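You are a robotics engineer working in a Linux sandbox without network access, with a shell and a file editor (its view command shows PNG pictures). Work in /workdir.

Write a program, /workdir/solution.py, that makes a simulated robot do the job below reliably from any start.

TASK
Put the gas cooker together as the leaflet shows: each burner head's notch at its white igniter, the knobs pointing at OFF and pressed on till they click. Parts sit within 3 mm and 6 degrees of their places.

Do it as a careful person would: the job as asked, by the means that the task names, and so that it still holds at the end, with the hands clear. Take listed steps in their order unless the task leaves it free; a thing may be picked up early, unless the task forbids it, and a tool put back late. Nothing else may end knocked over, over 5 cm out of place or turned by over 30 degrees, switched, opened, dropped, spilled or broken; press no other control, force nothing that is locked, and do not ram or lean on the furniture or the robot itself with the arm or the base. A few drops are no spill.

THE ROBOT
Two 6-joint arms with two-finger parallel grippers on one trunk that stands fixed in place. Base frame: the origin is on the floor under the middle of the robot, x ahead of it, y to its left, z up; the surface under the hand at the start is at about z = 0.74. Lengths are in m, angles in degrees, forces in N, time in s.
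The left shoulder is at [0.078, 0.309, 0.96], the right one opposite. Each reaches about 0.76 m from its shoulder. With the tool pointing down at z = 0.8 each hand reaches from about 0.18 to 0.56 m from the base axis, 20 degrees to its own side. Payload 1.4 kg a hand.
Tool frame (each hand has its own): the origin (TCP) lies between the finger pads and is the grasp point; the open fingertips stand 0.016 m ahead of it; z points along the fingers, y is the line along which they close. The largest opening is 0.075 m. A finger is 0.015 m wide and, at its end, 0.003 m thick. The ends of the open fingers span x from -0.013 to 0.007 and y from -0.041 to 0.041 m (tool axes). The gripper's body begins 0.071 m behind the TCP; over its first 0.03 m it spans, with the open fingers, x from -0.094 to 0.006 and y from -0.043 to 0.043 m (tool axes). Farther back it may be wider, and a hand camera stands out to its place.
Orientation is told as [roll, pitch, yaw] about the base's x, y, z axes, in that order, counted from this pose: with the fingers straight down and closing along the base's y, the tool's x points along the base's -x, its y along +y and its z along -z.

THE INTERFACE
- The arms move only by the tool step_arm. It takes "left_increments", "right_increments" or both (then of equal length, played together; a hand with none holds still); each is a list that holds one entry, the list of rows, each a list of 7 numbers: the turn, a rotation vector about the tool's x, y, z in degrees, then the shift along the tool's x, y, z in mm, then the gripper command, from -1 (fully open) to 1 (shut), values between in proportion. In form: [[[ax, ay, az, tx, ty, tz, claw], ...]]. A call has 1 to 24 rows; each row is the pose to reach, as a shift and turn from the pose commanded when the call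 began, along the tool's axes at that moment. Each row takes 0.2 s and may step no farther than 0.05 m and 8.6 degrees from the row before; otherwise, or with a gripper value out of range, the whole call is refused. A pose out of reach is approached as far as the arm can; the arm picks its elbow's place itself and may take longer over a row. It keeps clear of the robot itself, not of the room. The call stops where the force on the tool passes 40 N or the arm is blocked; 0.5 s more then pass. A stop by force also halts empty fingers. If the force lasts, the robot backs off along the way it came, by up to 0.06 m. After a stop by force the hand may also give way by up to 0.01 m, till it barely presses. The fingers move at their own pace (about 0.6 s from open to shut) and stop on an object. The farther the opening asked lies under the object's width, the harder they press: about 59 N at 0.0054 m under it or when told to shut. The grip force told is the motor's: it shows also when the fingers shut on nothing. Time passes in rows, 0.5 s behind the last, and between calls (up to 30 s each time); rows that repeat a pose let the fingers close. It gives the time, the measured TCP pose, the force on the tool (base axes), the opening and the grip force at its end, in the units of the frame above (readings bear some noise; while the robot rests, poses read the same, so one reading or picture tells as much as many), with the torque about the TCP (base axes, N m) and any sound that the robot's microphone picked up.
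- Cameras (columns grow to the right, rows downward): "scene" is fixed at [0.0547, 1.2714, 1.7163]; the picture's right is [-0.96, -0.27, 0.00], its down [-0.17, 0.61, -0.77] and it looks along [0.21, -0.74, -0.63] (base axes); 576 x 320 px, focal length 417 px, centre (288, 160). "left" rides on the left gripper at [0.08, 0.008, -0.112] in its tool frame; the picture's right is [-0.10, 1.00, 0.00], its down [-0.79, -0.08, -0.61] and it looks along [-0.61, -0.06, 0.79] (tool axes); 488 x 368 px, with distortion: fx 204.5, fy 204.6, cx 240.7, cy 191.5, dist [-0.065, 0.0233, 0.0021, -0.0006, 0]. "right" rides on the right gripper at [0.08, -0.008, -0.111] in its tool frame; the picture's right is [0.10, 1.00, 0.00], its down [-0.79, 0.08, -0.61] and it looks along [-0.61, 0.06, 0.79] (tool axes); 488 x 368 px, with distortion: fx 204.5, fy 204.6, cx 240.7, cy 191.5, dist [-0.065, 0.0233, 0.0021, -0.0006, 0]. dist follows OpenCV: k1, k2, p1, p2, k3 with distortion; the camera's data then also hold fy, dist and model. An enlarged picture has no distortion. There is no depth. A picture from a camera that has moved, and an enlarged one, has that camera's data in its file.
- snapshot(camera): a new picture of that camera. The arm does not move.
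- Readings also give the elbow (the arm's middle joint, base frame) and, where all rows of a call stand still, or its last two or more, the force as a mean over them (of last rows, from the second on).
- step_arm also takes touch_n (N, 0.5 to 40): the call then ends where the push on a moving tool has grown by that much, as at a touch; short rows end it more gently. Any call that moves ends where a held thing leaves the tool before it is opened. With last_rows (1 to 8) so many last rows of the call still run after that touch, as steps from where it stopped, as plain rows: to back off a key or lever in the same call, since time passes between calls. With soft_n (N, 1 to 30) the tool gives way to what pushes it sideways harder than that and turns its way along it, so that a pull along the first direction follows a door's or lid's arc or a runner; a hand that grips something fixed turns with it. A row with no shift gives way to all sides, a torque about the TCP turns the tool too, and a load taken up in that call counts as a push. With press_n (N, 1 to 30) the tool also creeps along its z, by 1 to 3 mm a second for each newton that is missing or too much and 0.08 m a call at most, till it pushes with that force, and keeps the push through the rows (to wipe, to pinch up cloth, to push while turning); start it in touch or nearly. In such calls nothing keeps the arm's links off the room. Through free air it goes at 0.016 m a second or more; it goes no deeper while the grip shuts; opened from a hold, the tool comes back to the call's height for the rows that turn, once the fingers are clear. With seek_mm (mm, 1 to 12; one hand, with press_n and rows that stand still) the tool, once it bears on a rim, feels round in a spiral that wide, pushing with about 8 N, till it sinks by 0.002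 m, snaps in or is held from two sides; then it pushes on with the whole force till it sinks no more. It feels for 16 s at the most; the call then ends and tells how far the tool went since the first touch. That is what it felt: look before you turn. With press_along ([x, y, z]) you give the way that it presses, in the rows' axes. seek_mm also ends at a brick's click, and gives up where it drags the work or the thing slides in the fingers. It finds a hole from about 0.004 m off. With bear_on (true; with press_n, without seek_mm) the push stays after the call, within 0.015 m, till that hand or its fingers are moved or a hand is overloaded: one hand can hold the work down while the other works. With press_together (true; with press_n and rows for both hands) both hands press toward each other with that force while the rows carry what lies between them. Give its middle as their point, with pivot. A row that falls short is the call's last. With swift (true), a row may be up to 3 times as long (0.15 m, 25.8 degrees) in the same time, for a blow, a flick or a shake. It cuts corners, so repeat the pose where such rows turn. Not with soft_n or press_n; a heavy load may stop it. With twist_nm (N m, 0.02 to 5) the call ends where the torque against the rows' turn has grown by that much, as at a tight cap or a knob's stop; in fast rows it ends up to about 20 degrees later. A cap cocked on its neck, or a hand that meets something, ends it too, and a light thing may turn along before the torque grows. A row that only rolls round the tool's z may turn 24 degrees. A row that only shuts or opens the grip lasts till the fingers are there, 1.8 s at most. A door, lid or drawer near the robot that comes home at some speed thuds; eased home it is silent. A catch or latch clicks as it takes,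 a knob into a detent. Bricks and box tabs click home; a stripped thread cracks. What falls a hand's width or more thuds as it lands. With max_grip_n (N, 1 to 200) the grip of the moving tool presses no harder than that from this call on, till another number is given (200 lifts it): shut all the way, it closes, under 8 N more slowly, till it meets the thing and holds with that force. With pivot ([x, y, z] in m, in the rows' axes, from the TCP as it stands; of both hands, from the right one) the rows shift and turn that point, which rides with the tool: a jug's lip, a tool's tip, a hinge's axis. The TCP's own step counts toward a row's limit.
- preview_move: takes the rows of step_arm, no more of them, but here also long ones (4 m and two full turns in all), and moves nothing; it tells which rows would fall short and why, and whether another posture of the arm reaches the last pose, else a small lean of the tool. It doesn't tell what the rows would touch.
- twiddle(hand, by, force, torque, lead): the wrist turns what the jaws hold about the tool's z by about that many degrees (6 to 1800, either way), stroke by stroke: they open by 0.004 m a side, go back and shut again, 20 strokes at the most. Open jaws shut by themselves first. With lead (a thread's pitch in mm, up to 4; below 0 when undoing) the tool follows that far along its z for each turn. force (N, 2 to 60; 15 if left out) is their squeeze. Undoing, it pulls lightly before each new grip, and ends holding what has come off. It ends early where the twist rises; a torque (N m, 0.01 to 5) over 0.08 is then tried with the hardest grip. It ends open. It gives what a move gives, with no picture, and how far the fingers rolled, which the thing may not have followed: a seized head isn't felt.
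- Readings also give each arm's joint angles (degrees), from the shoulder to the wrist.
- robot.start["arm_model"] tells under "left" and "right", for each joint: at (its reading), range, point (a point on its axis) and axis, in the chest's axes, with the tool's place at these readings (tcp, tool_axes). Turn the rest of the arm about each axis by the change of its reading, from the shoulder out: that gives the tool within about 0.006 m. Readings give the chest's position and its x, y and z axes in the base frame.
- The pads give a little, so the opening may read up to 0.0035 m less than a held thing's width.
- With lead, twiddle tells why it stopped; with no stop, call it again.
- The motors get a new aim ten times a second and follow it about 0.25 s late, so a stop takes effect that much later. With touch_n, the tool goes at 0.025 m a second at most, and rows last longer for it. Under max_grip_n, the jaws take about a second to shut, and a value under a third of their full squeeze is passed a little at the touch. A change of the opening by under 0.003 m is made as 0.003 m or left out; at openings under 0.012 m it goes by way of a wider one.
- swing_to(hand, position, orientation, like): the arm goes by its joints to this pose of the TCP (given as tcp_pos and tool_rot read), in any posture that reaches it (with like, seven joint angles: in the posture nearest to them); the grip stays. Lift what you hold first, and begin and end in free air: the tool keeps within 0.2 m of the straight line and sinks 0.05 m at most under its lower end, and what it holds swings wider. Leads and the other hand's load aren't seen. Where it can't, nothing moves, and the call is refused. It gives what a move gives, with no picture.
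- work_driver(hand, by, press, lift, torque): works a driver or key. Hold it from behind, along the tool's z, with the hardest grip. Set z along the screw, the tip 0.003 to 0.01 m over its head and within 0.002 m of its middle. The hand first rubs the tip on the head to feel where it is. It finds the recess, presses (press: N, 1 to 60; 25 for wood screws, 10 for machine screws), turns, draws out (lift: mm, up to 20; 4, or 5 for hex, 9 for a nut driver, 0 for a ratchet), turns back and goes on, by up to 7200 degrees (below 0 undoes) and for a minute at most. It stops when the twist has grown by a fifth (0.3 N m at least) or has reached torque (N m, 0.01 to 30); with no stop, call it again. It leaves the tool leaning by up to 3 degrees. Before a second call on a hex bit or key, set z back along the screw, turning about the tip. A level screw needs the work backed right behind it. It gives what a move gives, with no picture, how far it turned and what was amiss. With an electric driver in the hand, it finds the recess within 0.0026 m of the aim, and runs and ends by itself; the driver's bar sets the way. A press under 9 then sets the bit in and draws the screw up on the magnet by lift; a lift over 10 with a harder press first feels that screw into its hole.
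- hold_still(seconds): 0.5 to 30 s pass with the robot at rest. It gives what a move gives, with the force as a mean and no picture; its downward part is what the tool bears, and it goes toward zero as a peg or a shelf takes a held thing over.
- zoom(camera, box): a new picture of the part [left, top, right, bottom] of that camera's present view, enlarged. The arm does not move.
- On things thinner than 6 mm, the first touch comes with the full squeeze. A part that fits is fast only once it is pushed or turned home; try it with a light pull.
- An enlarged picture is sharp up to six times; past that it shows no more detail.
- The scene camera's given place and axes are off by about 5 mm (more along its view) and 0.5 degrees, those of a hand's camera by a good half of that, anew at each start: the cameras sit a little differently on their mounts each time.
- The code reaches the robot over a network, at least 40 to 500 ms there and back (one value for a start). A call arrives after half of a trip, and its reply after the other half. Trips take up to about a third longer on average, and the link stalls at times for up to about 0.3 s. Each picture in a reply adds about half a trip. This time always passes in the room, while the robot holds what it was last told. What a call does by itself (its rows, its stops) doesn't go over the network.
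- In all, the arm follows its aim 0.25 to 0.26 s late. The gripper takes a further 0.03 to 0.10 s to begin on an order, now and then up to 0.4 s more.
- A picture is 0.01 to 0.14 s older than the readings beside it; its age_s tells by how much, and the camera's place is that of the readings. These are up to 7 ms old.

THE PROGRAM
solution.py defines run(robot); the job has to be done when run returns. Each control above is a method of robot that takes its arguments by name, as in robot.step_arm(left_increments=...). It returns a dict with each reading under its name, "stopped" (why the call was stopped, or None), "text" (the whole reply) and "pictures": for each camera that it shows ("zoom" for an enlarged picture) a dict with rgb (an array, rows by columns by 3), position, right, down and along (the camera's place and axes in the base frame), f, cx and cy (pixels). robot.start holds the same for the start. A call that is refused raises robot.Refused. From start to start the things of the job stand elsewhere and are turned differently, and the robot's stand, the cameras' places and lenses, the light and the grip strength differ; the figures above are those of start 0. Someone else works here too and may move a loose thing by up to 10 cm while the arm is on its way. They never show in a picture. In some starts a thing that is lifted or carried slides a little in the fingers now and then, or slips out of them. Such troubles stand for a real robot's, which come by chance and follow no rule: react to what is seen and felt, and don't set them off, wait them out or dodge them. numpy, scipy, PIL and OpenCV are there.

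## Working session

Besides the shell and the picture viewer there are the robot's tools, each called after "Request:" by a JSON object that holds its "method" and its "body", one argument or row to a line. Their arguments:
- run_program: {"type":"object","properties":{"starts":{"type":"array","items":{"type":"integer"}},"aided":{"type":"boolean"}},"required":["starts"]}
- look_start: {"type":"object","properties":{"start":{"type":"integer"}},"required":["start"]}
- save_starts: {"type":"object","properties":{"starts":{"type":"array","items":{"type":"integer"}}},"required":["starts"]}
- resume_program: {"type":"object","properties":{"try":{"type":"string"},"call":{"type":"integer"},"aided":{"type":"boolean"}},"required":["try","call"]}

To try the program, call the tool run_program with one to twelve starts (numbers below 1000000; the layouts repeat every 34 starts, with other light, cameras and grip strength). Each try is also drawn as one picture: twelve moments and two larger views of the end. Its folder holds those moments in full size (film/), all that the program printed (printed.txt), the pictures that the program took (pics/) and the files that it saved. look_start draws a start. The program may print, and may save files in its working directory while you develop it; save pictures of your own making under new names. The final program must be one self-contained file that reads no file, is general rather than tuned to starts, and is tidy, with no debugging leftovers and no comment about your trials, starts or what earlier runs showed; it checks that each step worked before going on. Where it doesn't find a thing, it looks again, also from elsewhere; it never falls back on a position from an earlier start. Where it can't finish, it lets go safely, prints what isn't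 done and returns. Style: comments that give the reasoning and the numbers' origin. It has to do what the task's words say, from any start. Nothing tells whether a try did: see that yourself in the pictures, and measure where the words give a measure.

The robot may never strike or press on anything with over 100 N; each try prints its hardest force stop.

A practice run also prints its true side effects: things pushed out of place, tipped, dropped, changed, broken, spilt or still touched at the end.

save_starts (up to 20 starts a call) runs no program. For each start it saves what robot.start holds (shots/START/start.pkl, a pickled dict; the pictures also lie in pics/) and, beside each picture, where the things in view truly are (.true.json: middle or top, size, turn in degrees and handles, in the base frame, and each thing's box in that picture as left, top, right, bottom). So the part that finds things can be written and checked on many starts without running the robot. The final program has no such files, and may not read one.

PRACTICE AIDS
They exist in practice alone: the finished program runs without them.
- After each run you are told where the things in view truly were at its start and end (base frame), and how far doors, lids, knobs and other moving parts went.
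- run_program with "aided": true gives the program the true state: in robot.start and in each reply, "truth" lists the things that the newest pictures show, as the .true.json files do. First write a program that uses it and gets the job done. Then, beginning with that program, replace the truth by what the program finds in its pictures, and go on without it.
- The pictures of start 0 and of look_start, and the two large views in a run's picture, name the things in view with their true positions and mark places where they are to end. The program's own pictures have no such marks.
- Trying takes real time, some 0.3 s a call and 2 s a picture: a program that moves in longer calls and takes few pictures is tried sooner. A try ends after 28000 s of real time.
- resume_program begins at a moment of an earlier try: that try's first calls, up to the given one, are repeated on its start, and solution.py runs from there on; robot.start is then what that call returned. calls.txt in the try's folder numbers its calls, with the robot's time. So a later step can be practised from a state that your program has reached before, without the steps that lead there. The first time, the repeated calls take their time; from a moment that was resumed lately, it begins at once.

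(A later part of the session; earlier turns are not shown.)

```bash
cd /workdir; cat src/a_base.py src/e_kinds.py
```

```text
"""Put the gas cooker together.

Every thing is known by its outline.  The hand cameras fit these outlines to their pictures, which
gives a thing's pose relative to the camera to a few tenths of a millimetre.  The arms' own readings
are off by up to a centimetre, so they only carry the hand from one look to the next: each grasp and
each placing is steered by what the camera sees of the part and of its seat.

Poses are 4 x 4 matrices, lengths are metres and angles radians; shapes are written in millimetres.
"""
import math
import re
from contextlib import contextmanager, suppress
from functools import cached_property, lru_cache
from itertools import chain

import cv2
import numpy as np
from scipy.spatial import ConvexHull

cv2.setNumThreads(1)

MM = 0.001
DEG = math.pi / 180
TABLE = 0.74                # height of the table, from the task
HOB = TABLE + 0.0623        # height of the cooker's top sheet
HIGH_UP = TABLE + 0.25      # hands at this height pass over everything
UP = np.array([0.0, 0.0, 1.0])


class Trouble(Exception):
    """A step did not work; the caller looks again and tries anew."""


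class Stuck(Exception):
    """There is no way to go on."""


# ---------------------------------------------------------------- poses

def pose(rotation=None, position=(0, 0, 0)):
    T = np.eye(4)
    if rotation is not None:
        T[:3, :3] = rotation
    T[:3, 3] = position
    return T


def turn(vector):
    return cv2.Rodrigues(np.asarray(vector, float))[0]


def turn_x(a):
    c, s = math.cos(a), math.sin(a)
    return np.array([[1, 0, 0], [0, c, -s], [0, s, c]])


def turn_y(a):
    c, s = math.cos(a), math.sin(a)
    return np.array([[c, 0, s], [0, 1, 0], [-s, 0, c]])


def turn_z(a):
    c, s = math.cos(a), math.sin(a)
    return np.array([[c, -s, 0], [s, c, 0], [0, 0, 1]])


def inverse(T):
    return pose(T[:3, :3].T, -T[:3, :3].T @ T[:3, 3])


def carried(T, points):
    return np.asarray(points, float) @ T[:3, :3].T + T[:3, 3]


def from_vector(x):
    """The pose with shift x[:3] and rotation vector x[3:]."""
    return pose(turn(x[3:]), x[:3])


def to_vector(T):
    R = T[:3, :3]
    axis = np.array([R[2, 1] - R[1, 2], R[0, 2] - R[2, 0], R[1, 0] - R[0, 1]]) / 2
    sine = np.linalg.norm(axis)
    return np.r_[T[:3, 3], axis * math.atan2(sine, (np.trace(R) - 1) / 2) / max(sine, 1e-12)]


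def between(A, B):
    """B as seen from A, as a vector."""
    return to_vector(inverse(A) @ B)


def flat(x, y, z, yaw=0.0):
    return pose(turn_z(yaw), (x, y, z))


def yaw_of(T):
    return math.atan2(T[1, 0] - T[0, 1], T[0, 0] + T[1, 1])


def tilt_of(T):
    return math.acos(min(1.0, T[2, 2]))


def shifted(T, shift):
    return pose(T[:3, :3], T[:3, 3] + shift)


def raised(T, height):
    return shifted(T, height * UP)


def hand_down(heading, lean=0.0):
    """Fingers down, the camera behind them as seen along `heading`, their tips leaning ahead."""
    return turn_z(heading) @ turn_y(math.pi - lean)


def grid(reach, step):
    """Level shifts that fill a disc."""
    n = int(reach / step + 0.5)
    x, y = np.mgrid[-n:n + 1, -n:n + 1].reshape(2, -1) * step
    return np.c_[x, y, 0 * x][np.hypot(x, y) < reach + step / 2]


# ---------------------------------------------------------------- the parts

HEADINGS = 36                                           # grasps are tried every 10 degrees
ANY = range(HEADINGS)
TURNS = [flat(0, 0, 0, step * 2 * math.pi / HEADINGS) for step in ANY]
AT_IGNITER = [k for k in ANY if not 4 <= k % 18 <= 14]  # a finger within 40 degrees of a head's notch
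ARMS = range(0, HEADINGS, HEADINGS // 4)                # along the arms of a pan support
BETWEEN_ARMS = [k for k in ANY if 3 <= k % 9 <= 6]


class Grasp:
    """The tool's pose in the part's frame, and the way the fingers come off it.

    back: that way, in the part's frame; None for straight up in the room;
    span, opening: the fingers' width on the part and on the way to it;
    steps: the headings at which it can be used;
    swing: how the part moves, in its own frame, as the fingers shut on it."""

    def __init__(self, place, back, cost, span, opening, steps=ANY, swing=np.eye(4)):
        self.place, self.back, self.cost, self.steps, self.swing = place, back, cost, steps, swing
        self.span, self.opening = span, opening

    def turned(self, step):
        Z = TURNS[step]
        return Grasp(Z @ self.place, Z[:3, :3] @ self.back, self.cost, self.span, self.opening,
                     swing=Z @ self.swing @ Z.T)

    def tool(self, part_place, off=0.0):
        return shifted(part_place @ self.place, off * (UP if self.back is None else part_place[:3, :3] @ self.back))


def pinch(lean):
    """The tool's pose with upright pads whose deepest point is at the origin."""
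    R = hand_down(0, lean * DEG)
    pad = R @ (0.25 + 4.5 * np.clip(lean / 30, -1, 1), 0, 16)       # a little inside the fingertip's lower corner
    lowest = min((R @ (x, 0, z))[2] for x, z, _ in FINGER[:2])
    return pose(R, np.array([-pad[0], 0, -lowest]) * MM)


def side_grasps(depth, span, opening, steps=ANY, at=(0, 0), cost=0.0, leans=(-25, -12, 0, 12, 24, 34, 42, 48)):
    """The pads upright, the fingertips reaching down to `depth` (mm over the part's foot).

    Leaning about the closing line leaves the part level; leaning out adds to the arm's reach, and
    leaning in keeps the camera off the robot's platform."""
    return [Grasp(shifted(pinch(lean), np.array([*at, depth]) * MM), UP, cost + 0.3 * (lean / 30) ** 2,
                  span * MM, opening * MM, steps) for lean in leans]


def wall_grasps(slope=41.5, radius=60.3, depth=7):
    """The tray's wall between the pads, the fingers sloping as it does."""
    grasps = []
    sloped = hand_down(0, slope * DEG)
    for roll in (-90, 90):
        for lean in (-12, 0, 12):
            R = sloped @ turn_z(roll * DEG) @ turn_y(-lean * DEG)
            tip = np.array([-radius, 0, depth + abs(lean) / 12]) * MM
            grasps.append(Grasp(pose(R, tip - R @ (0, 0, TIP[2])), -sloped[:, 2], abs(lean) / 60, 4 * MM, 13 * MM))
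    return grasps


def bore_grasps():
    """For a flame ring where the wide open hand does not fit: one finger in its bore."""
    return [g for side in (-1, 1) for g in side_grasps(9.5, 18.5, 32, ANY, (0, side * 19.5), 2, (-8, 6, 20))]


def post_grasps():
    """For a pan support at the end of the reach: its nearest post, also askew, so that it swings round."""
    grasps = []
    for skew in (0, -13, 13, -26, 26, -37, 37):
        for g in side_grasps(45, 3, 22, ARMS, (-68, 0), 0.3 + abs(skew) / 20, (44, 50, 55, 60)):
            g.swing = flat(-73 * MM, 0, 0, skew * DEG) @ flat(73 * MM, 0, 0)
            grasps.append(g)
    return grasps


def turning_grasps(at, span, leans, steps):
    """For a pan support that has turned over: the hand leans so far that it comes from outside or from the foot.

    The fingertips reach 6.5 mm past the point `at`, with the camera on either side."""
    rotations = [hand_down(0, lean * DEG) @ turn_z(roll) for lean in leans for roll in (0, math.pi)]
    return [Grasp(pose(R, np.array(at) * MM + R[:, 2] * (6.5 * MM - TIP[2])), -R[:, 2], 1, span * MM, 22 * MM, steps)
            for R in rotations]


class Kind:
    """What holds for all parts of one sort; lengths are given in mm.

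    weight: in N, by how far the joints yield to it;
    folds: how many turns about its axis look alike, 0 for a round part;
    seated: the height of its foot over the top sheet when it is home, `yaw` its turn there;
    entry, hover: how far above that it begins to go on, and is clear of everything at its seat;
    rim: how high over its foot the fingers can span it, however it lies; 0 where it is too wide;
    turning: the grasps for a wide part that has turned over;
    slack: how far beside its seat it may be and still slide in;
    barred: the headings of grasps with which it cannot be put on."""

    def __init__(self, name, shape, radius, height, weight, folds, seated, entry, hover, grasps,
                 rim=0, turning=(), yaw=0, slack=1.4, barred=()):
        self.name, self.shape, self.weight, self.folds, self.grasps = name, shape, weight, folds, grasps
        self.turning, self.yaw, self.barred = list(turning), yaw * DEG, list(barred)
        self.radius, self.height, self.seated, self.entry, self.hover, self.rim, self.slack = (
            v * MM for v in (radius, height, seated, entry, hover, rim, slack))
        self.members = [(shape, np.eye(4))]
        self.turns = range(0, HEADINGS, HEADINGS // folds if folds else 1)
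        ring = [turn_z(a) @ (self.radius, 0, 0) for a in np.arange(0, 360, 20) * DEG]
        self.points = np.array([p * k + z * UP for p in ring for k, z in ((1, 0), (0.5, 0), (1, self.height))])

    def way_off(self, grasp):
        """How far back from the grasp the fingertips are 6 mm over the part's top, or clear of one that topples."""
        if grasp.back is None or grasp.back[2] < 0.5:
            return self.radius + 12 * MM
        return (self.height + 6 * MM - carried(grasp.place, TIP)[2]) / grasp.back[2]

    def lying(self, R):
        """The part's pose when it lies over the origin, turned by R."""
        points = self.points @ R.T
        return pose(R, -np.r_[points[:, :2].mean(0), points[:, 2].min()])

    @cached_property
    def attitudes(self):
        """How it may lie after a fall, in steps that an outline's fit can bridge; the flat trays only lean."""
        step, most = math.pi / (8 if self.rim else 16), math.pi if self.rim or self.turning else 56 * DEG
        spins = (0, 60, 120) if self.shape.fillets else (0,)        # a handle looks different as it turns
        return [self.lying(turn_z(a) @ turn_y(tilt) @ turn_z(self.yaw + spin * DEG))
                for tilt in np.arange(0, most + step / 2, step)
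                for a in np.linspace(0, 2 * math.pi, max(1, round(2 * math.pi * math.sin(tilt) / step)), endpoint=False)
                for spin in spins]


TRAY = Kind("tray", tray_shape(), 68, 14, 1.0, 0, 0, 6, 45, wall_grasps())
LARGE_HEAD = Kind("large head", head_shape(29, 19.15, 5.27, 14.4), 29, 26, 1.7, 1, 7.7, 12.5, 38,
                  side_grasps(13, 57, 70), rim=19.5, barred=AT_IGNITER)
SMALL_HEAD = Kind("small head", head_shape(23, 14.15, 4.2, 10.4), 23, 26, 0.85, 1, 7.7, 12.5, 38,
                  side_grasps(13, 45, 58), rim=19.5, barred=AT_IGNITER)
RING = Kind("flame ring", ring_shape(), 29, 15, 1.8, 0, 27.7, 6, 30,
            bore_grasps() + side_grasps(7.5, 57, 70), rim=10.5)
LARGE_CAP = Kind("large cap", cap_shape(29.5, 11.5), 29.5, 14, 1.3, 0, 36.7, 5, 30, side_grasps(6, 57.5, 70), rim=9)
SMALL_CAP = Kind("small cap", cap_shape(23.5, 12.5), 23.5, 14, 0.75, 0, 27.7, 5, 30, side_grasps(6, 45.5, 58), rim=9)
SUPPORT = Kind("pan support", support_shape(), 78, 59, 1.85, 4, 0, 14, 60,
               side_grasps(45, 3, 22, ARMS, (-54, 0)) + side_grasps(45, 3, 22, ARMS, (54, 0)) + post_grasps(),
               turning=turning_grasps((-75, 0, 44), 3, (70, 85, 100, 115, 128), ARMS)
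               + turning_grasps((0, -71, 4), 3.5, (125, 140, 220, 235), BETWEEN_ARMS), yaw=45)
SUPPORT.points = np.vstack([SUPPORT.points * (73 / 78, 73 / 78, 12 / 59)]           # ring and posts
                           + [carried(TURNS[k], (78 * MM, 0, z * MM)) for k in ARMS for z in (0, 59)])
KNOB = Kind("knob", knob_shape(), 18, 21, 0.2, 1, 3.5, 11, 35,
            side_grasps(10.5, 11, 25, (9, 27)) + side_grasps(3, 33.5, 48, cost=0.5), rim=4.5, slack=0.9)
KNOB.points = np.vstack([KNOB.points * (1, 1, 9 / 21), KNOB.points * (5.65 / 18, 16.5 / 18, 1)])  # skirt and handle

# The leaflet's steps in their order; within a step the order is free.
STEPS = ([(TRAY, LARGE), (TRAY, SMALL)], [(LARGE_HEAD, LARGE), (SMALL_HEAD, SMALL)], [(RING, LARGE)],
         [(LARGE_CAP, LARGE), (SMALL_CAP, SMALL)], [(SUPPORT, LARGE), (SUPPORT, SMALL)],
         [(KNOB, SPINDLES[0]), (KNOB, SPINDLES[1])])
WANTED = [kind for step in STEPS for kind, _ in step]
KINDS = list(dict.fromkeys(WANTED))


class Part:
    def __init__(self, kind, place):
        self.kind = kind
        self.place = place                              # in the room, while it lies loose
        self.home = self.seat = None                    # in the cooker's frame, once it is on: as meant, as seen
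        self.held = None                                # in the tool's frame, while it is carried
        self.grasp = None
        self.turn_known = not kind.folds                # whether its notch, line or arms have been seen
```

```bash
cd /workdir; cat src/h_eyes.py
```

```text
# ---------------------------------------------------------------- looking

GOOD = 0.45             # share of an outline that has to lie on edges; a wrong match gets about 0.3


def levelled(T):
    return flat(*T[:3, 3], yaw_of(T))


def attitude_scores(view, kind, T, shifts, slack, fallen):
    """How well a part's outline agrees with the picture at each shift from T, for each way that it may lie."""
    scores = []
    for lying in kind.attitudes if fallen else [np.eye(4)]:
        rows = view.outline([(kind.shape, lying)], T, (), slack + 60 * kind.radius)
        on_posts = kind is SUPPORT and 85 * DEG < tilt_of(lying) < 130 * DEG    # only then is its turn known
        scores.append(view.scores(rows[(rows[:, 7] < 1) | on_posts], T, shifts, slack, fallen))
    return np.array(scores)


class Eyes:
    """Finds things.  Poses come back in the room as the looking arm reckons it, so that its own
    errors drop out of the short move that follows."""

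    def __init__(self, robot, world):
        self.robot, self.world = robot, world

    def face(self, arm, target, height=HIGH_UP, swivel=0.0):
        """Bring the target into the part of the picture that the fingers leave free."""
        out, options = target - arm.foot, []
        for aside in np.arange(-40, 41, 10) * DEG:
            heading = math.atan2(out[1], out[0]) + aside
            across = turn_z(heading)[:, 1]
            for lean in np.arange(-16, 60, 4) * DEG:
                R = hand_down(heading + swivel, lean)
                sight, eye = R @ turn_y(-16 * DEG) @ UP, R @ arm.mount[:3, 3]
                distance = (target[2] - height - eye[2]) / sight[2]
                T = pose(R, target - (out @ across) * across - distance * sight - eye)
                q, askew = arm.joints(T, 2 * DEG), abs(out @ across) / distance
                if q is not None and askew < 0.7:
                    hidden = BODY.hides(target[None], (T @ arm.mount)[:3, 3], 5 * MM)[0]
                    options.append((strain(q) + (lean + 0.2) ** 2 + 2 * askew ** 2 + hidden, T))
        obstacles = self.world.obstacles()
        for _, T in sorted(options, key=lambda option: option[0]):
            if clearance(carried(T, hand_points(OPEN)), obstacles) > 0.02:
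                arm.opening = OPEN
                return travel(self.world, arm, T)
        raise Trouble("no place to look from")

    def set_mount(self, arm):
        """The fingers' outlines tell where the camera really sits; it is given to 3 mm and 0.3 degrees."""
        fingers, told = [(finger_edges(arm.width), np.eye(4))], inverse(arm.mount)
        views = [arm.picture()]
        for side in (-1, 1):
            views.append(arm.picture(carried(arm.tool, [(0, side * arm.width / 2, z) for z in (-0.02, 0.016)]), 0.012))
        doubt = [3 * MM] * 3 + [0.3 * DEG] * 3
        rough = fit(views[:1], fingers, told, told, doubt, (), (12, 10, 8, 6, 4, 3, 2, 2))
        seen = fit(views, fingers, rough.place, told, doubt)
        if seen.quality > 0.6:
            arm.mount = inverse(seen.place)
        return seen.quality > 0.6

    # ------------------------------------------------------------ the cooker

    def scan_for_cooker(self, view, eye, middle, tilt, blockers=()):
        members = self.world.assembly()
        seen = search([view], members, inverse(eye) @ flat(*middle[:2], HOB), [0.05, 0.05, 0.01, tilt, tilt, 0.1],
                      blockers, 0.25, np.arange(0, 360, 5) * DEG, 10)
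        other_way = search([view], members, seen.place @ flat(0, 0, 0, math.pi),
                           [0.02, 0.02, 0.01, tilt, tilt, 0.05], blockers, 0.03)
        return max(seen, other_way, key=lambda s: s.quality)

    def find_cooker(self):
        """The scene camera hints where to look; a hand's camera has to confirm it."""
        world = self.world
        scene = View(self.robot.snapshot(camera="scene")["pictures"]["scene"])
        hint = scene.told @ self.scan_for_cooker(scene, scene.told, (0.5, 0.05), 1 * DEG).place
        for target in [hint[:3, 3]] + [np.array([x, y, HOB]) for x in (0.5, 0.4, 0.62) for y in (0.2, 0, -0.2, 0.4)]:
            arm = world.nearest_arm(target)
            try:
                self.face(arm, target)
            except Trouble:
                continue
            seen = self.scan_for_cooker(arm.picture(), arm.eye, target, 4 * DEG, world.blockers(arm))
            if seen.quality > GOOD:
                world.put_cooker(arm.eye @ seen.place)
                world.learn(arm, seen)
                return
        raise Stuck("the cooker is not to be seen")

    def see_cooker(self, arm, close_ups=(), but=None):
        """The cooker's pose, told by its own edges and those of the parts that are on it."""
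        world = self.world
        views = [arm.picture(), *close_ups]
        prior, angle = inverse(arm.eye) @ world.cooker, world.doubt(arm)
        shift = 2 * MM + angle * np.linalg.norm(prior[:3, 3])
        doubt = [shift] * 3 + [angle] * 3
        loose = [(p.kind.shape, world.where(p)) for p in world.parts if p.held is None and (p.seat is None or p is but)]
        blockers, members = world.blockers(arm, loose), world.assembly(but)
        seen = search(views[:1], members, prior, doubt, blockers, 2.5 * shift, (0, -1.5 * angle, 1.5 * angle), 3)
        if seen.quality < GOOD:
            moved = search(views[:1], members, prior, doubt, blockers, 0.11, np.arange(-30, 31, 3) * DEG, 6)
            if moved.quality > GOOD:
                seen = moved
                if np.linalg.norm(between(prior, seen.place)[:3]) > 4 * shift:
                    world.put_cooker(arm.eye @ seen.place)
            elif seen.quality < 0.35:                   # a grazing view shows less, but it is where it was
                raise Trouble("the cooker is not seen clearly")
        if close_ups:
            seen = fit(views, members, seen.place, seen.place, doubt, blockers)
        world.learn(arm, seen)
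        return arm.eye @ seen.place

    def see_dial(self, arm, expected, otherwise):
        """How far a spindle is from its expected pose, by its own collar and mark; `otherwise` if they are hidden.

        The cooker's pose rests mostly on the burners, so it may be 3 mm off at a spindle: too much for a knob."""
        world = self.world
        view = arm.picture(carried(expected, DIAL.edge_points), 0.007)
        blockers = world.blockers(arm, [thing for thing in world.things() if thing[0] is not COOKER])
        seen = search([view], [(DIAL, np.eye(4))], inverse(arm.eye) @ expected, [MM] * 3 + [0.2 * DEG] * 3,
                      blockers, 0.006, tries=3, level=False)
        return (arm.eye @ seen.place - expected)[:3, 3] if seen.quality > 0.5 and seen.length > 30 else otherwise

    # ------------------------------------------------------------ the parts

    def missing(self):
        return [kind for kind in KINDS if sum(p.kind is kind for p in self.world.parts) < WANTED.count(kind)]

    def look_for_new(self, arm, points, margin=0.0):
        """A picture round the points; once all parts were found, without the edges of the known things."""
        world, angle = self.world, self.world.doubt(arm)
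        view = arm.picture(points, margin)
        if world.ground is not None:
            groups = [(world.assembly(), world.cooker)] + [(p.kind.members, p.place) for p in world.loose()]
            sightings = [search([view], members, inverse(arm.eye) @ T, [5 * MM] * 3 + [angle] * 3,
                                world.blockers(arm), 0.01) for members, T in groups]
            for (members, _), seen in zip(groups, sightings):
                if seen.quality > 0.3:
                    view.strike(members, seen.place)
        return view

    def candidates(self, arm, target, least):
        """Places round the target where the outline of a missing part seems to lie, the likeliest first.

        At first the parts stand on the table; one that has fallen may lie anyhow, also on the cooker."""
        world, fallen = self.world, self.world.ground is not None
        view = self.look_for_new(arm, target + grid(0.12, 0.06), 0.05 * (fallen and SUPPORT in self.missing()))
        back, slack, found = inverse(arm.eye), 3 + fallen, []
        for kind in self.missing():
            for level in (TABLE, HOB + 0.003, HOB + 0.025) if fallen else (TABLE,):
                middle = np.r_[target[:2], level]
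                T = back @ pose(position=middle)
                shifts = grid(0.22, slack * np.linalg.norm(T[:3, 3]) / view.focal[0])
                shifts = shifts[view.inside(view.project(carried(T, shifts)))
                                & (world.over_cooker(middle + shifts) == (level > TABLE))]
                for p in () if fallen else world.parts:
                    distance = np.linalg.norm((middle + shifts - p.place[:3, 3])[:, :2], axis=1)
                    shifts = shifts[distance > 0.8 * (p.kind.radius + kind.radius)]
                if not len(shifts):
                    continue
                scores = attitude_scores(view, kind, T, shifts, slack, fallen).max(0)
                while scores.max() > least:
                    best = shifts[scores.argmax()]
                    found.append((scores.max(), kind, middle + best))
                    scores[np.linalg.norm(shifts - best, axis=1) < kind.radius] = 0
        return sorted(found, key=lambda c: -c[0])

    def identify(self, arm, guess, where):
        """Look closely at a candidate and add the part that it proves to be."""
        world, angle, back = self.world, self.world.doubt(arm), inverse(arm.eye)
        blockers, fallen = world.blockers(arm, world.things()), world.ground is not None
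        view = self.look_for_new(arm, where + np.vstack([guess.points, fallen * 2 * guess.radius * UP]), 0.025)
        trials = [(kind, pose(position=where), [0.01, 0.01, 3 * MM, angle, angle, 0.1], 3)
                  for kind in KINDS if 0.6 < kind.radius / guess.radius < 1.7]
        if fallen:
            shifts, T = grid(0.024, 2 * MM), back @ pose(position=where)
            slack = round(2 * MM * view.focal[0] / np.linalg.norm(T[:3, 3]))
            scores = attitude_scores(view, guess, T, shifts, max(slack, 3), True)
            trials += [(guess, shifted(guess.attitudes[k], where + shifts[scores[k].argmax()]),
                        [8 * MM] * 3 + [10 * DEG] * 3, 1) for k in np.argsort(-scores.max(1))[:10]]
        sightings = [(kind, locate(view, kind, back @ T, doubt, blockers, 0.006 * tries, 0, tries))
                     for kind, T, doubt, tries in trials]
        if fallen:                                      # a near miss may have caught on the wrong ones of its edges
            for _ in range(2):
                kind, seen = max(sightings, key=lambda s: s[1].length * (s[1].quality - 0.2) * s[1].weakest)
                if 0.25 < seen.quality < 0.6:
                    sightings.append((kind, locate(view, kind, seen.place, [6 * MM] * 3 + [4 * DEG] * 3, blockers,
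                                                   0.008, 0)))
        # A plain outline also fits a richer one, so the length of what matches decides.
        kind, seen = max(sightings, key=lambda s: s[1].length * (s[1].quality - 0.5) * (s[1].weakest > 0.25))
        # A tumbled part shows its edges less well, but a match that is mostly hidden proves little.
        # Seen edge-on a part without posts is little more than a straight line, which many things have.
        shown = min(1, seen.length / np.clip(view.outline(kind.members, seen.place)[:, 6].sum(), 1, 400))
        edge_on = abs(seen.place[:3, 2] @ seen.place[:3, 3]) < 0.17 * np.linalg.norm(seen.place[:3, 3])
        needed = 0.72 if edge_on and kind is not SUPPORT else 0.55
        proven = seen.quality * shown ** 0.5 > needed if fallen else seen.quality > 0.63
        if proven and seen.weakest > 0.25 and kind in self.missing():
            part = Part(kind, None)
            self.settle(arm, part, seen)
            world.parts.append(part)
            world.widen(carried(part.place, kind.points))

    def survey(self, near):
        """Look over the table and the cooker, beginning `near` a point, till no part is missing."""
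        world = self.world
        targets = [np.array([x, y, TABLE]) for x in (0.28, 0.48, 0.68) for y in (-0.25, 0.03, 0.31, 0.59)]
        if world.ground is None:
            targets.sort(key=lambda t: np.linalg.norm(t - near) + world.over_cooker(t))
        else:
            targets = sorted([near, *targets], key=lambda t: np.linalg.norm((t - near)[:2]))
            targets = [np.array([*t[:2], HOB if world.over_cooker(t) else TABLE]) for t in targets]
        for swivel, shift, least in ((0, 0, 0.13), (0.4, (0.07, 0.1, 0), 0.08), (-0.4, (-0.07, -0.1, 0), 0.08)):
            for target in targets:
                arm, tried = world.nearest_arm(target + shift), []
                try:
                    self.face(arm, target + shift, swivel=swivel)
                except Trouble:
                    continue
                known = len(world.parts)
                for _, kind, where in self.candidates(arm, target + shift, least):
                    taken = [(p.place[:3, 3], 0.8 * (p.kind.radius + kind.radius)) for p in world.parts[known:]]
                    taken += [(at, 0.02) for other, at in tried if 0.6 < kind.radius / other.radius < 1.7]
                    new = all(np.linalg.norm(where - at) > room for at, room in taken)
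                    later = swivel == 0 and world.misleads(where, arm.eye[:3, 3])
                    if new and not later and len(tried) < 10 and kind in self.missing():
                        tried.append((kind, where))
                        self.identify(arm, kind, where)
                if not self.missing():
                    return
        raise Stuck("these parts are not to be seen: " + ", ".join(kind.name for kind in self.missing()))

    def settle(self, arm, part, seen):
        """Note a loose part's place.  One that lies flat on the table also corrects the arm's errors."""
        T = arm.eye @ seen.place
        part.place, part.turn_known = T, not seen.key_missed and (part.turn_known or seen.keyed > GOOD)
        if tilt_of(T) < 5 * DEG and abs(T[2, 3] - TABLE) < 0.012:
            self.world.learn(arm, seen, flat(*T[:2, 3], TABLE, yaw_of(T)))
            T = levelled(arm.eye @ seen.place)
            part.place = flat(*T[:2, 3], TABLE, yaw_of(T))
        return T

    def see_part(self, arm, part, reach):
        """The pose of a loose part that lies within `reach` of where it is expected; else None."""
        world, kind, angle = self.world, part.kind, self.world.doubt(arm)
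        view = arm.picture(carried(part.place, kind.points), reach)
        standing = part.place[2, 3] == TABLE
        doubt = [reach, reach, 2.5 * MM, angle, angle, 0.1] if standing else [6 * MM] * 3 + [4 * DEG] * 3
        seen = locate(view, kind, inverse(arm.eye) @ part.place, doubt,
                      world.blockers(arm, world.things(but=[part])), reach, 0.15)
        if seen.quality < (0.6 if standing and seen.key_missed else 0.5) or (not standing and seen.weakest < 0.15):
            return None
        return self.settle(arm, part, seen)

    def see_load(self, arm):
        """Measure how the part sits in the fingers; gives the picture."""
        world, part = self.world, arm.load
        view = arm.picture(carried(arm.tool @ part.held, part.kind.points), 0.012)
        posts = [thing for thing in world.things() if thing[0] is SUPPORT.shape]
        seen = locate(view, part.kind, inverse(arm.mount) @ part.held, [3 * MM] * 3 + [5 * DEG] * 3,
                      world.blockers(arm, posts)[:-1], 0.008)
        # In the hand's shadow its edges may be faint; a weak match counts where it tells nothing new.
        change = between(part.held, arm.mount @ seen.place)
        if seen.quality < (0.3 if (np.abs(change) < [MM] * 3 + [2 * DEG] * 3).all() else GOOD):
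            raise Trouble(f"the {part.kind.name} is not seen in the fingers")
        part.held = arm.mount @ seen.place
        return view

    def see_seated(self, arm, part):
        """Where a part that should be on its seat is, in the cooker's frame; None if it is not near there."""
        world, kind = self.world, part.kind
        view = arm.picture(carried(world.where(part), kind.points), 0.012)
        cooker = inverse(arm.eye) @ self.see_cooker(arm, [view], but=part)
        others = [(shape, cooker @ T, -0.3 * MM) for shape, T in world.assembly(but=part)]
        seen = locate(view, kind, cooker @ part.seat, [3 * MM, 3 * MM, 4 * MM] + [7 * DEG] * 3,
                      world.blockers(arm) + others, 0.008)
        if seen.quality < GOOD or (kind.folds and seen.keyed < 0.3):
            return None
        # Distance is told by size alone, to some 3 mm; within that the part is taken to be at its seat's height.
        found = inverse(cooker) @ seen.place
        sight = cooker[:3, :3].T @ seen.place[:3, 3] / np.linalg.norm(seen.place[:3, 3])
        return shifted(found, sight * np.clip((kind.seated - found[2, 3]) / sight[2], -3 * MM, 3 * MM))
```

```bash
cd /workdir; cat src/i_job.py
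```

```text
# ---------------------------------------------------------------- the job

@contextmanager
def shunning(arm, T):
    """If the work at this tool pose goes wrong, the next plan avoids it.  A slip says nothing against it."""
    try:
        yield
    except Trouble as trouble:
        if "left the tool" not in str(trouble):
            arm.shunned.append(T)
        raise


class Fitting:
    """Steers the part in the fingers onto its seat, with a look after each move."""

    def __init__(self, eyes, arm, seat):
        self.eyes, self.arm, self.seat, self.kind = eyes, arm, seat, arm.load.kind
        self.shift = 0.0                                # of the aim, along the line of sight
        self.offset = np.zeros(3)                       # of a spindle from where the cooker's pose has it
        self.look()

    def look(self):
        """Measure the seat's pose, and how far the part is beside it, over it and turned from it."""
        eyes, arm = self.eyes, self.arm
        ahead = turn_z(math.atan2(arm.eye[1, 2], arm.eye[0, 2]))[:, 0]
        home = eyes.see_cooker(arm, [eyes.see_load(arm)]) @ self.seat
        if self.kind is KNOB:
            self.offset = eyes.see_dial(arm, raised(home, -KNOB.seated), self.offset)
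        self.home = shifted(home, self.offset + self.shift * ahead)
        miss = between(self.home, arm.tool @ arm.load.held)
        self.aside, self.height, self.twist = np.linalg.norm(miss[:2]), miss[2], abs(miss[5]) * bool(self.kind.folds)

    def goal(self, height):
        return self.arm.load_to(raised(self.home, height))

    def lower_to(self, *heights, speed=0.025, free=False):
        self.arm.move(*map(self.goal, heights), speed=speed, free=free)
        self.look()

    def attempt(self, shift, rubbing):
        """Line the part up just over its seat, bring it in and push it home; False if it stays on the rim."""
        arm, kind, entry = self.arm, self.kind, self.kind.entry
        if shift != self.shift:
            self.shift = shift
            self.look()
        for _ in range(3):
            if self.aside < kind.slack and self.height > entry + 0.5 * MM:
                break
            self.lower_to(entry + 0.004, speed=0.04, free=self.height > entry + 2 * MM)
        self.lower_to(entry - 0.005)
        if rubbing and self.height > entry - 2 * MM:
            arm.rub(self.goal(min(self.height, entry)), 2.8 * MM)
            self.look()
        for _ in range(2):
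            on_rim = self.height > (entry - MM if rubbing or self.aside > 2 * MM else entry + 2 * MM)
            if arm.latched or on_rim or (self.height < 2.5 * MM and self.twist < 1.5 * DEG):
                break
            arm.press(4 if kind.rim else 1.5, self.goal(-2 * MM))   # a wide part would tip in the fingers
            self.look()
        down = self.height < max(3.2 * MM, entry / 2)
        if kind is not KNOB:
            return down
        for force in (16, 24, 30, 34):                  # such fits take 5 to 25 N, and the joints keep back some
            if down and self.twist < 3 * DEG and not arm.latched:
                arm.press(force, self.goal(0))
                if not arm.latched:
                    self.look()
        return arm.latched


class Job:
    def __init__(self, robot):
        self.world = World(robot)
        self.eyes = Eyes(robot, self.world)
        self.faults = []                                # what is amiss and cannot be mended

    def look_round(self):
        """Calibrate both hands on their fingers and on the cooker, and find all parts."""
        world, eyes = self.world, self.eyes
        mounted = {}
        for arm in world.arms:
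            rest(world, arm)
            mounted[arm] = eyes.set_mount(arm)
        eyes.find_cooker()
        middle = world.cooker[:3, 3]
        for arm in sorted(world.arms, key=lambda a: a is not world.nearest_arm(middle)):
            for swivel, height in ((0, HIGH_UP), (0.5, HIGH_UP - 0.05), (-0.5, HIGH_UP - 0.05)):
                with suppress(Trouble):                 # not every view is within both arms' reach
                    eyes.face(arm, middle, height, swivel)
                    mounted[arm] = mounted[arm] or eyes.set_mount(arm)
                    eyes.see_cooker(arm)
        eyes.survey(arm.tool[:3, 3] * (0.5, 1, 1))
        world.note_ground()

    # ------------------------------------------------------------ taking and leaving

    def over(self, arm, T, part):
        """The pose some way over T that leaves the wide open hand 12 mm of room and the part in its sight."""
        points, obstacles = hand_points(OPEN), self.world.obstacles()
        options = [arm.tool_at(arm.joints_near(raised(T, height))) for height in np.arange(0.04, 0.15, 0.01)]
        return max(options, key=lambda P: (min(0.012, clearance(carried(P, points), obstacles)),
                                           min(0.8, in_sight(part, P @ arm.mount))))

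    def pick(self, part, arm, grasp):
        """Take the part; False if it is no longer where the plan had it."""
        world, eyes, kind = self.world, self.eyes, part.kind
        planned, turn_known = part.place, part.turn_known
        arm.opening = OPEN
        travel(world, arm, self.over(arm, grasp.tool(planned @ grasp.swing, kind.way_off(grasp)), part))
        place = planned
        for closer in (False, True):
            if in_sight(part, arm.eye) > 0.4:           # else the last look has to do
                place = eyes.see_part(arm, part, 0.008 if closer else 0.02)
            if place is None:
                world.lose(part, doubted=True)
                return False
            if turn_known and not part.turn_known and not closer:
                return False
            if grasp.back is None and place[:3, 2] @ planned[:3, 2] > math.cos(10 * DEG):
                # The hand keeps its attitude over a tumbled part, as it has little room there.
                place = shifted(planned, carried(place - planned, kind.rim * UP))
            change = between(planned, place)
            if np.linalg.norm(change[:3]) > 0.02 or np.linalg.norm(change[3:]) > 10 * DEG:
                return False
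            T, poised = (grasp.tool(place @ grasp.swing, off) for off in (0, kind.way_off(grasp)))
            if not closer:
                arm.set_fingers(grasp.opening)
                if BODY.gaps(carried(T, hand_points(OPEN))).min() < 0.035 and not arm.may_go(poised, T):
                    raise Trouble("the robot's body is in the way")
                arm.move(raised(poised, 0.015), poised)
        for _ in range(3):                              # the joints stick and slip by a millimetre or two
            arm.move(T, speed=0.04, free=False)
            if np.linalg.norm(between(T, arm.tool)[:3]) < 2 * MM:
                break
        if np.linalg.norm(between(T, arm.tool)[:3]) > 6 * MM:   # shutting the fingers now would lever at things
            world.shaken = True
            arm.move(poised, speed=0.04, free=False)
            raise Trouble(f"something keeps the hand from the {kind.name}")
        part.held, part.grasp = inverse(arm.tool) @ place @ grasp.swing, grasp
        arm.hold(part)
        arm.set_fingers(0)
        if abs(arm.width - grasp.span) > 3.5 * MM or arm.width < MM:
            self.let_go(arm)
            if place is planned or planned[2, 3] != TABLE:      # it was never in sight, or may be no part at all
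                world.lose(part, doubted=True)
            raise Trouble(f"the fingers missed the {kind.name}")
        arm.move(raised(arm.tool, 0.015), speed=0.05)
        with suppress(Trouble):                         # it is measured again before it is put anywhere
            eyes.see_load(arm)
        return True

    def let_go(self, arm):
        """Open the fingers and draw them off the part."""
        part, grasp = arm.load, arm.load.grasp
        part.place, part.held = arm.tool @ part.held, None
        arm.hold(None)
        arm.set_fingers(grasp.opening)
        T = grasp.tool(arm.tool @ inverse(grasp.place), part.kind.way_off(grasp))
        arm.move(arm.tool_at(arm.joints_near(T)), speed=0.06, free=False)

    def put_down(self, arm, spot=None):
        """Set the part down on the table, at this pose or else where it comes handy."""
        world, part = self.world, arm.load
        if spot is None:
            spots = free_spots(world, part, arm, [arm])[:3] + [part.place[:3, 3]] * int(part.place[2, 3] == TABLE)
            grasp = Grasp(inverse(part.held), part.grasp.back, 0, part.grasp.span, part.grasp.opening)
            _, spot = landing(world, arm, part, grasp, spots)
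            if spot is None:
                raise Trouble(f"there is no place to put the {part.kind.name} down")
        travel(world, arm, raised(spot, 0.02) @ inverse(part.held))
        with suppress(Trouble):                         # the table needs no exact aim
            self.eyes.see_load(arm)
        arm.move(arm.load_to(raised(spot, -3 * MM)), speed=0.04, free=False)
        self.let_go(arm)
        part.place = spot
        if tilt_of(spot) > DEG:                         # it topples from there
            world.lose(part)

    def recover(self, arm):
        """After a mishap: put down what the fingers still hold, or note that it has fallen."""
        part = arm.load
        if part is None:
            return
        arm.set_fingers(0)
        if arm.width > MM:
            return self.put_down(arm)
        part.place, part.held = arm.tool @ part.held, None
        arm.hold(None)
        self.world.lose(part)

    # ------------------------------------------------------------ putting on

    def put_on(self, arm, seat):
        """Steer the part in the fingers onto its seat and let go of it there."""
        world, part = self.world, arm.load
        travel(world, arm, raised(world.cooker @ seat, part.kind.hover) @ inverse(part.held))
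        world.shaken, shaken = True, world.shaken       # a fitting that fails may well have moved something
        fitting = Fitting(self.eyes, arm, seat)
        fitting.lower_to(part.kind.hover - 0.008, part.kind.entry + 0.006, speed=0.06, free=True)
        # The camera is least sure along its line of sight, so later attempts aim a little nearer and farther.
        # Rubbing on a head rolls it round in its cup, so what goes on a head relies on its chamfer at first.
        on_head = part.kind in (RING, LARGE_CAP, SMALL_CAP)
        if not any(fitting.attempt(shift * MM, rubbing=k > 3 or not on_head)
                   for k, shift in enumerate((0, 0, 1.3, -1.3, 0, 2.2, -2.2))):
            raise Trouble(f"the {part.kind.name} does not go on")
        part.home, part.seat, world.shaken = seat, seat, shaken
        self.let_go(arm)
        arm.follow([arm.joints_near(self.over(arm, raised(arm.tool, -0.015), part))])
        arm.set_fingers(OPEN)

    def is_home(self, part, found):
        """Judge a sighting of a part that should be on its seat, and note it if it is good."""
        if found is None:
            return False
        miss = between(part.home, found)
        # The task allows 3 mm and 6 degrees; the rest is left for the measurement's error.  Beyond
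        # that, a round part that lies level is in its recess, which leaves it less than 2 mm of play.
        if np.linalg.norm(miss[:3]) > 3.2 * MM or tilt_of(found) > 2.5 * DEG or abs(miss[5]) > 4.2 * DEG:
            return False
        part.seat = part.home @ flat(*miss[:2] * 0.7, 0, miss[5])
        return True

    def sightings(self, part):
        """Look at a part that should be on its seat from up to three sides, one after the other."""
        place = self.world.where(part)[:3, 3]
        arm = self.world.nearest_arm(place)
        for swivel in (0, 0.5, -0.5):
            with suppress(Trouble):                     # not every view is within reach
                self.eyes.face(arm, place, HOB + 0.11, swivel)
                yield self.eyes.see_seated(arm, part)

    def examine(self, part, found=None):
        """Look at a part till it is seen to be home; else note that it is not."""
        looked = False
        for seen in self.sightings(part):
            if self.is_home(part, seen):
                return True
            found, looked = found if seen is None else seen, True
        if found is not None or (looked and not self.world.over(part)):
            self.world.unseat(part, found)
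        return False

    def check(self, arm, part):
        """See that the part just put on has stayed there."""
        found = None
        with suppress(Trouble):
            found = self.eyes.see_seated(arm, part)
        if part.kind is KNOB and arm.latched:           # so it is on its spindle, too fast to be turned or drawn off
            turns = (yaw_of(seen) for seen in chain([found], self.sightings(part)) if seen is not None)
            if not any(abs(yaw) < 5 * DEG for yaw in turns):
                self.faults.append("A knob has clicked on, but it is not seen to point at OFF.")
        elif not self.is_home(part, found) and not self.examine(part, found):
            raise Trouble(f"the {part.kind.name} is not seen on its seat")

    def inspect(self):
        """Look once more at the parts that can be seen, which a hand or a falling part may have touched."""
        world = self.world
        for part in sorted(world.parts, key=lambda p: (KINDS.index(p.kind), world.where(p)[1, 3]), reverse=True):
            if part.seat is not None and part.kind is not KNOB:
                if part.kind is TRAY or all(p.kind is SUPPORT for p in world.over(part)):
                    self.examine(part)
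        world.shaken = False

    def hunt(self):
        """Find the parts that were lost.  One that was let fall over its seat may have dropped right in."""
        world, near = self.world, self.world.losses[-1]
        for kind, seat in self.open_seats():
            gap = np.linalg.norm(((world.cooker @ seat)[:3, 3] - near)[:2])
            if kind in self.eyes.missing() and kind is not KNOB and gap < 0.04:
                part = Part(kind, None)
                part.home = part.seat = seat
                world.parts.append(part)
                self.examine(part)
                break
        if self.eyes.missing():
            self.eyes.survey(near)

    # ------------------------------------------------------------ the whole

    def open_seats(self):
        """The seats that are still empty, in the leaflet's order, and within a step from left to right."""
        world, seats = self.world, []
        for step in STEPS:
            jobs = [(kind, flat(x * MM, y * MM, kind.seated, kind.yaw)) for kind, (x, y) in step]
            seats += sorted(jobs, key=lambda job: -(world.cooker @ job[1])[1, 3])
        return [(kind, seat) for kind, seat in seats
                if not any(p.kind is kind and np.linalg.norm((p.seat - seat)[:3, 3]) < 0.01 for p in world.seated())]

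    def carry(self, part, seat):
        """Bring the part one stage nearer to its seat or, without one, off the cooker."""
        world = self.world
        plan = make_plan(world, part, seat if part.turn_known else None)    # on a free spot its turn will show
        arm, grasp = plan.arm, plan.grasp
        if arm is None:
            world.lose(part, doubted=True)              # it may have been misjudged
            failure = Stuck if count_near(world.losses, world.losses[-1]) > 3 else Trouble
            raise failure(f"neither hand can get at the {part.kind.name}")
        with shunning(arm, grasp.tool(part.place @ grasp.swing)):
            if not self.pick(part, arm, grasp):
                return
        if plan.seat is None:
            return self.put_down(arm, plan.spot)
        with shunning(arm, grasp.tool(world.cooker @ plan.seat)):
            self.put_on(arm, plan.seat)
            self.check(arm, part)
        for arm in world.arms:
            arm.shunned.clear()

    def advance(self):
        """Do what is next; False when nothing is left to do."""
        world = self.world
        for arm in world.arms:
            self.recover(arm)
        if self.eyes.missing():
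            self.hunt()
        strays = [p for p in world.loose() if world.over_cooker(p.place[:3, 3])]
        if strays:
            self.carry(max(strays, key=lambda p: carried(p.place, p.kind.points)[:, 2].max()), None)
        elif world.shaken or not self.open_seats():
            self.inspect()
        else:
            kind, seat = self.open_seats()[0]
            # The left one of two like parts goes to the left seat, which is served first.
            self.carry(max((p for p in world.loose() if p.kind is kind), key=lambda p: p.place[1, 3]), seat)
            return True
        return bool(self.open_seats())

    def assemble(self):
        fewest, tries = len(WANTED), 0
        while tries < 16:                               # a tumbled part takes up to six stages to its seat
            try:
                if not self.advance():
                    return
            except Trouble as trouble:
                print(f"Trying anew, as {trouble}.")
            left = len(self.open_seats())
            fewest, tries = min(fewest, left), 0 if left < fewest else tries + 1
        raise Stuck("a step fails again and again")

    def finish(self):
        """Leave nothing in the fingers, and the hands clear."""
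        for arm in self.world.arms:
            with suppress(Trouble):
                self.recover(arm)
            if arm.load:
                with suppress(Trouble):                 # as a last resort, straight down till it touches
                    arm.send([arm.joints_near(raised(arm.tool, -k * 0.01))
                              for k in range(1, int((arm.tool[2, 3] - TABLE) / 0.01))], touch_n=10)
                with suppress(Trouble):
                    self.let_go(arm)
            with suppress(Trouble):
                rest(self.world, arm)


def run(robot):
    job = Job(robot)
    try:
        job.look_round()
        job.assemble()
    except (Stuck, Trouble, robot.Refused) as trouble:
        print(f"Stopped, as {trouble}.")
    job.finish()
    undone = job.faults + [f"Not put on: {kind.name}." for kind, _ in job.open_seats()]
    print("\n".join(undone) or "The cooker is put together.")
```

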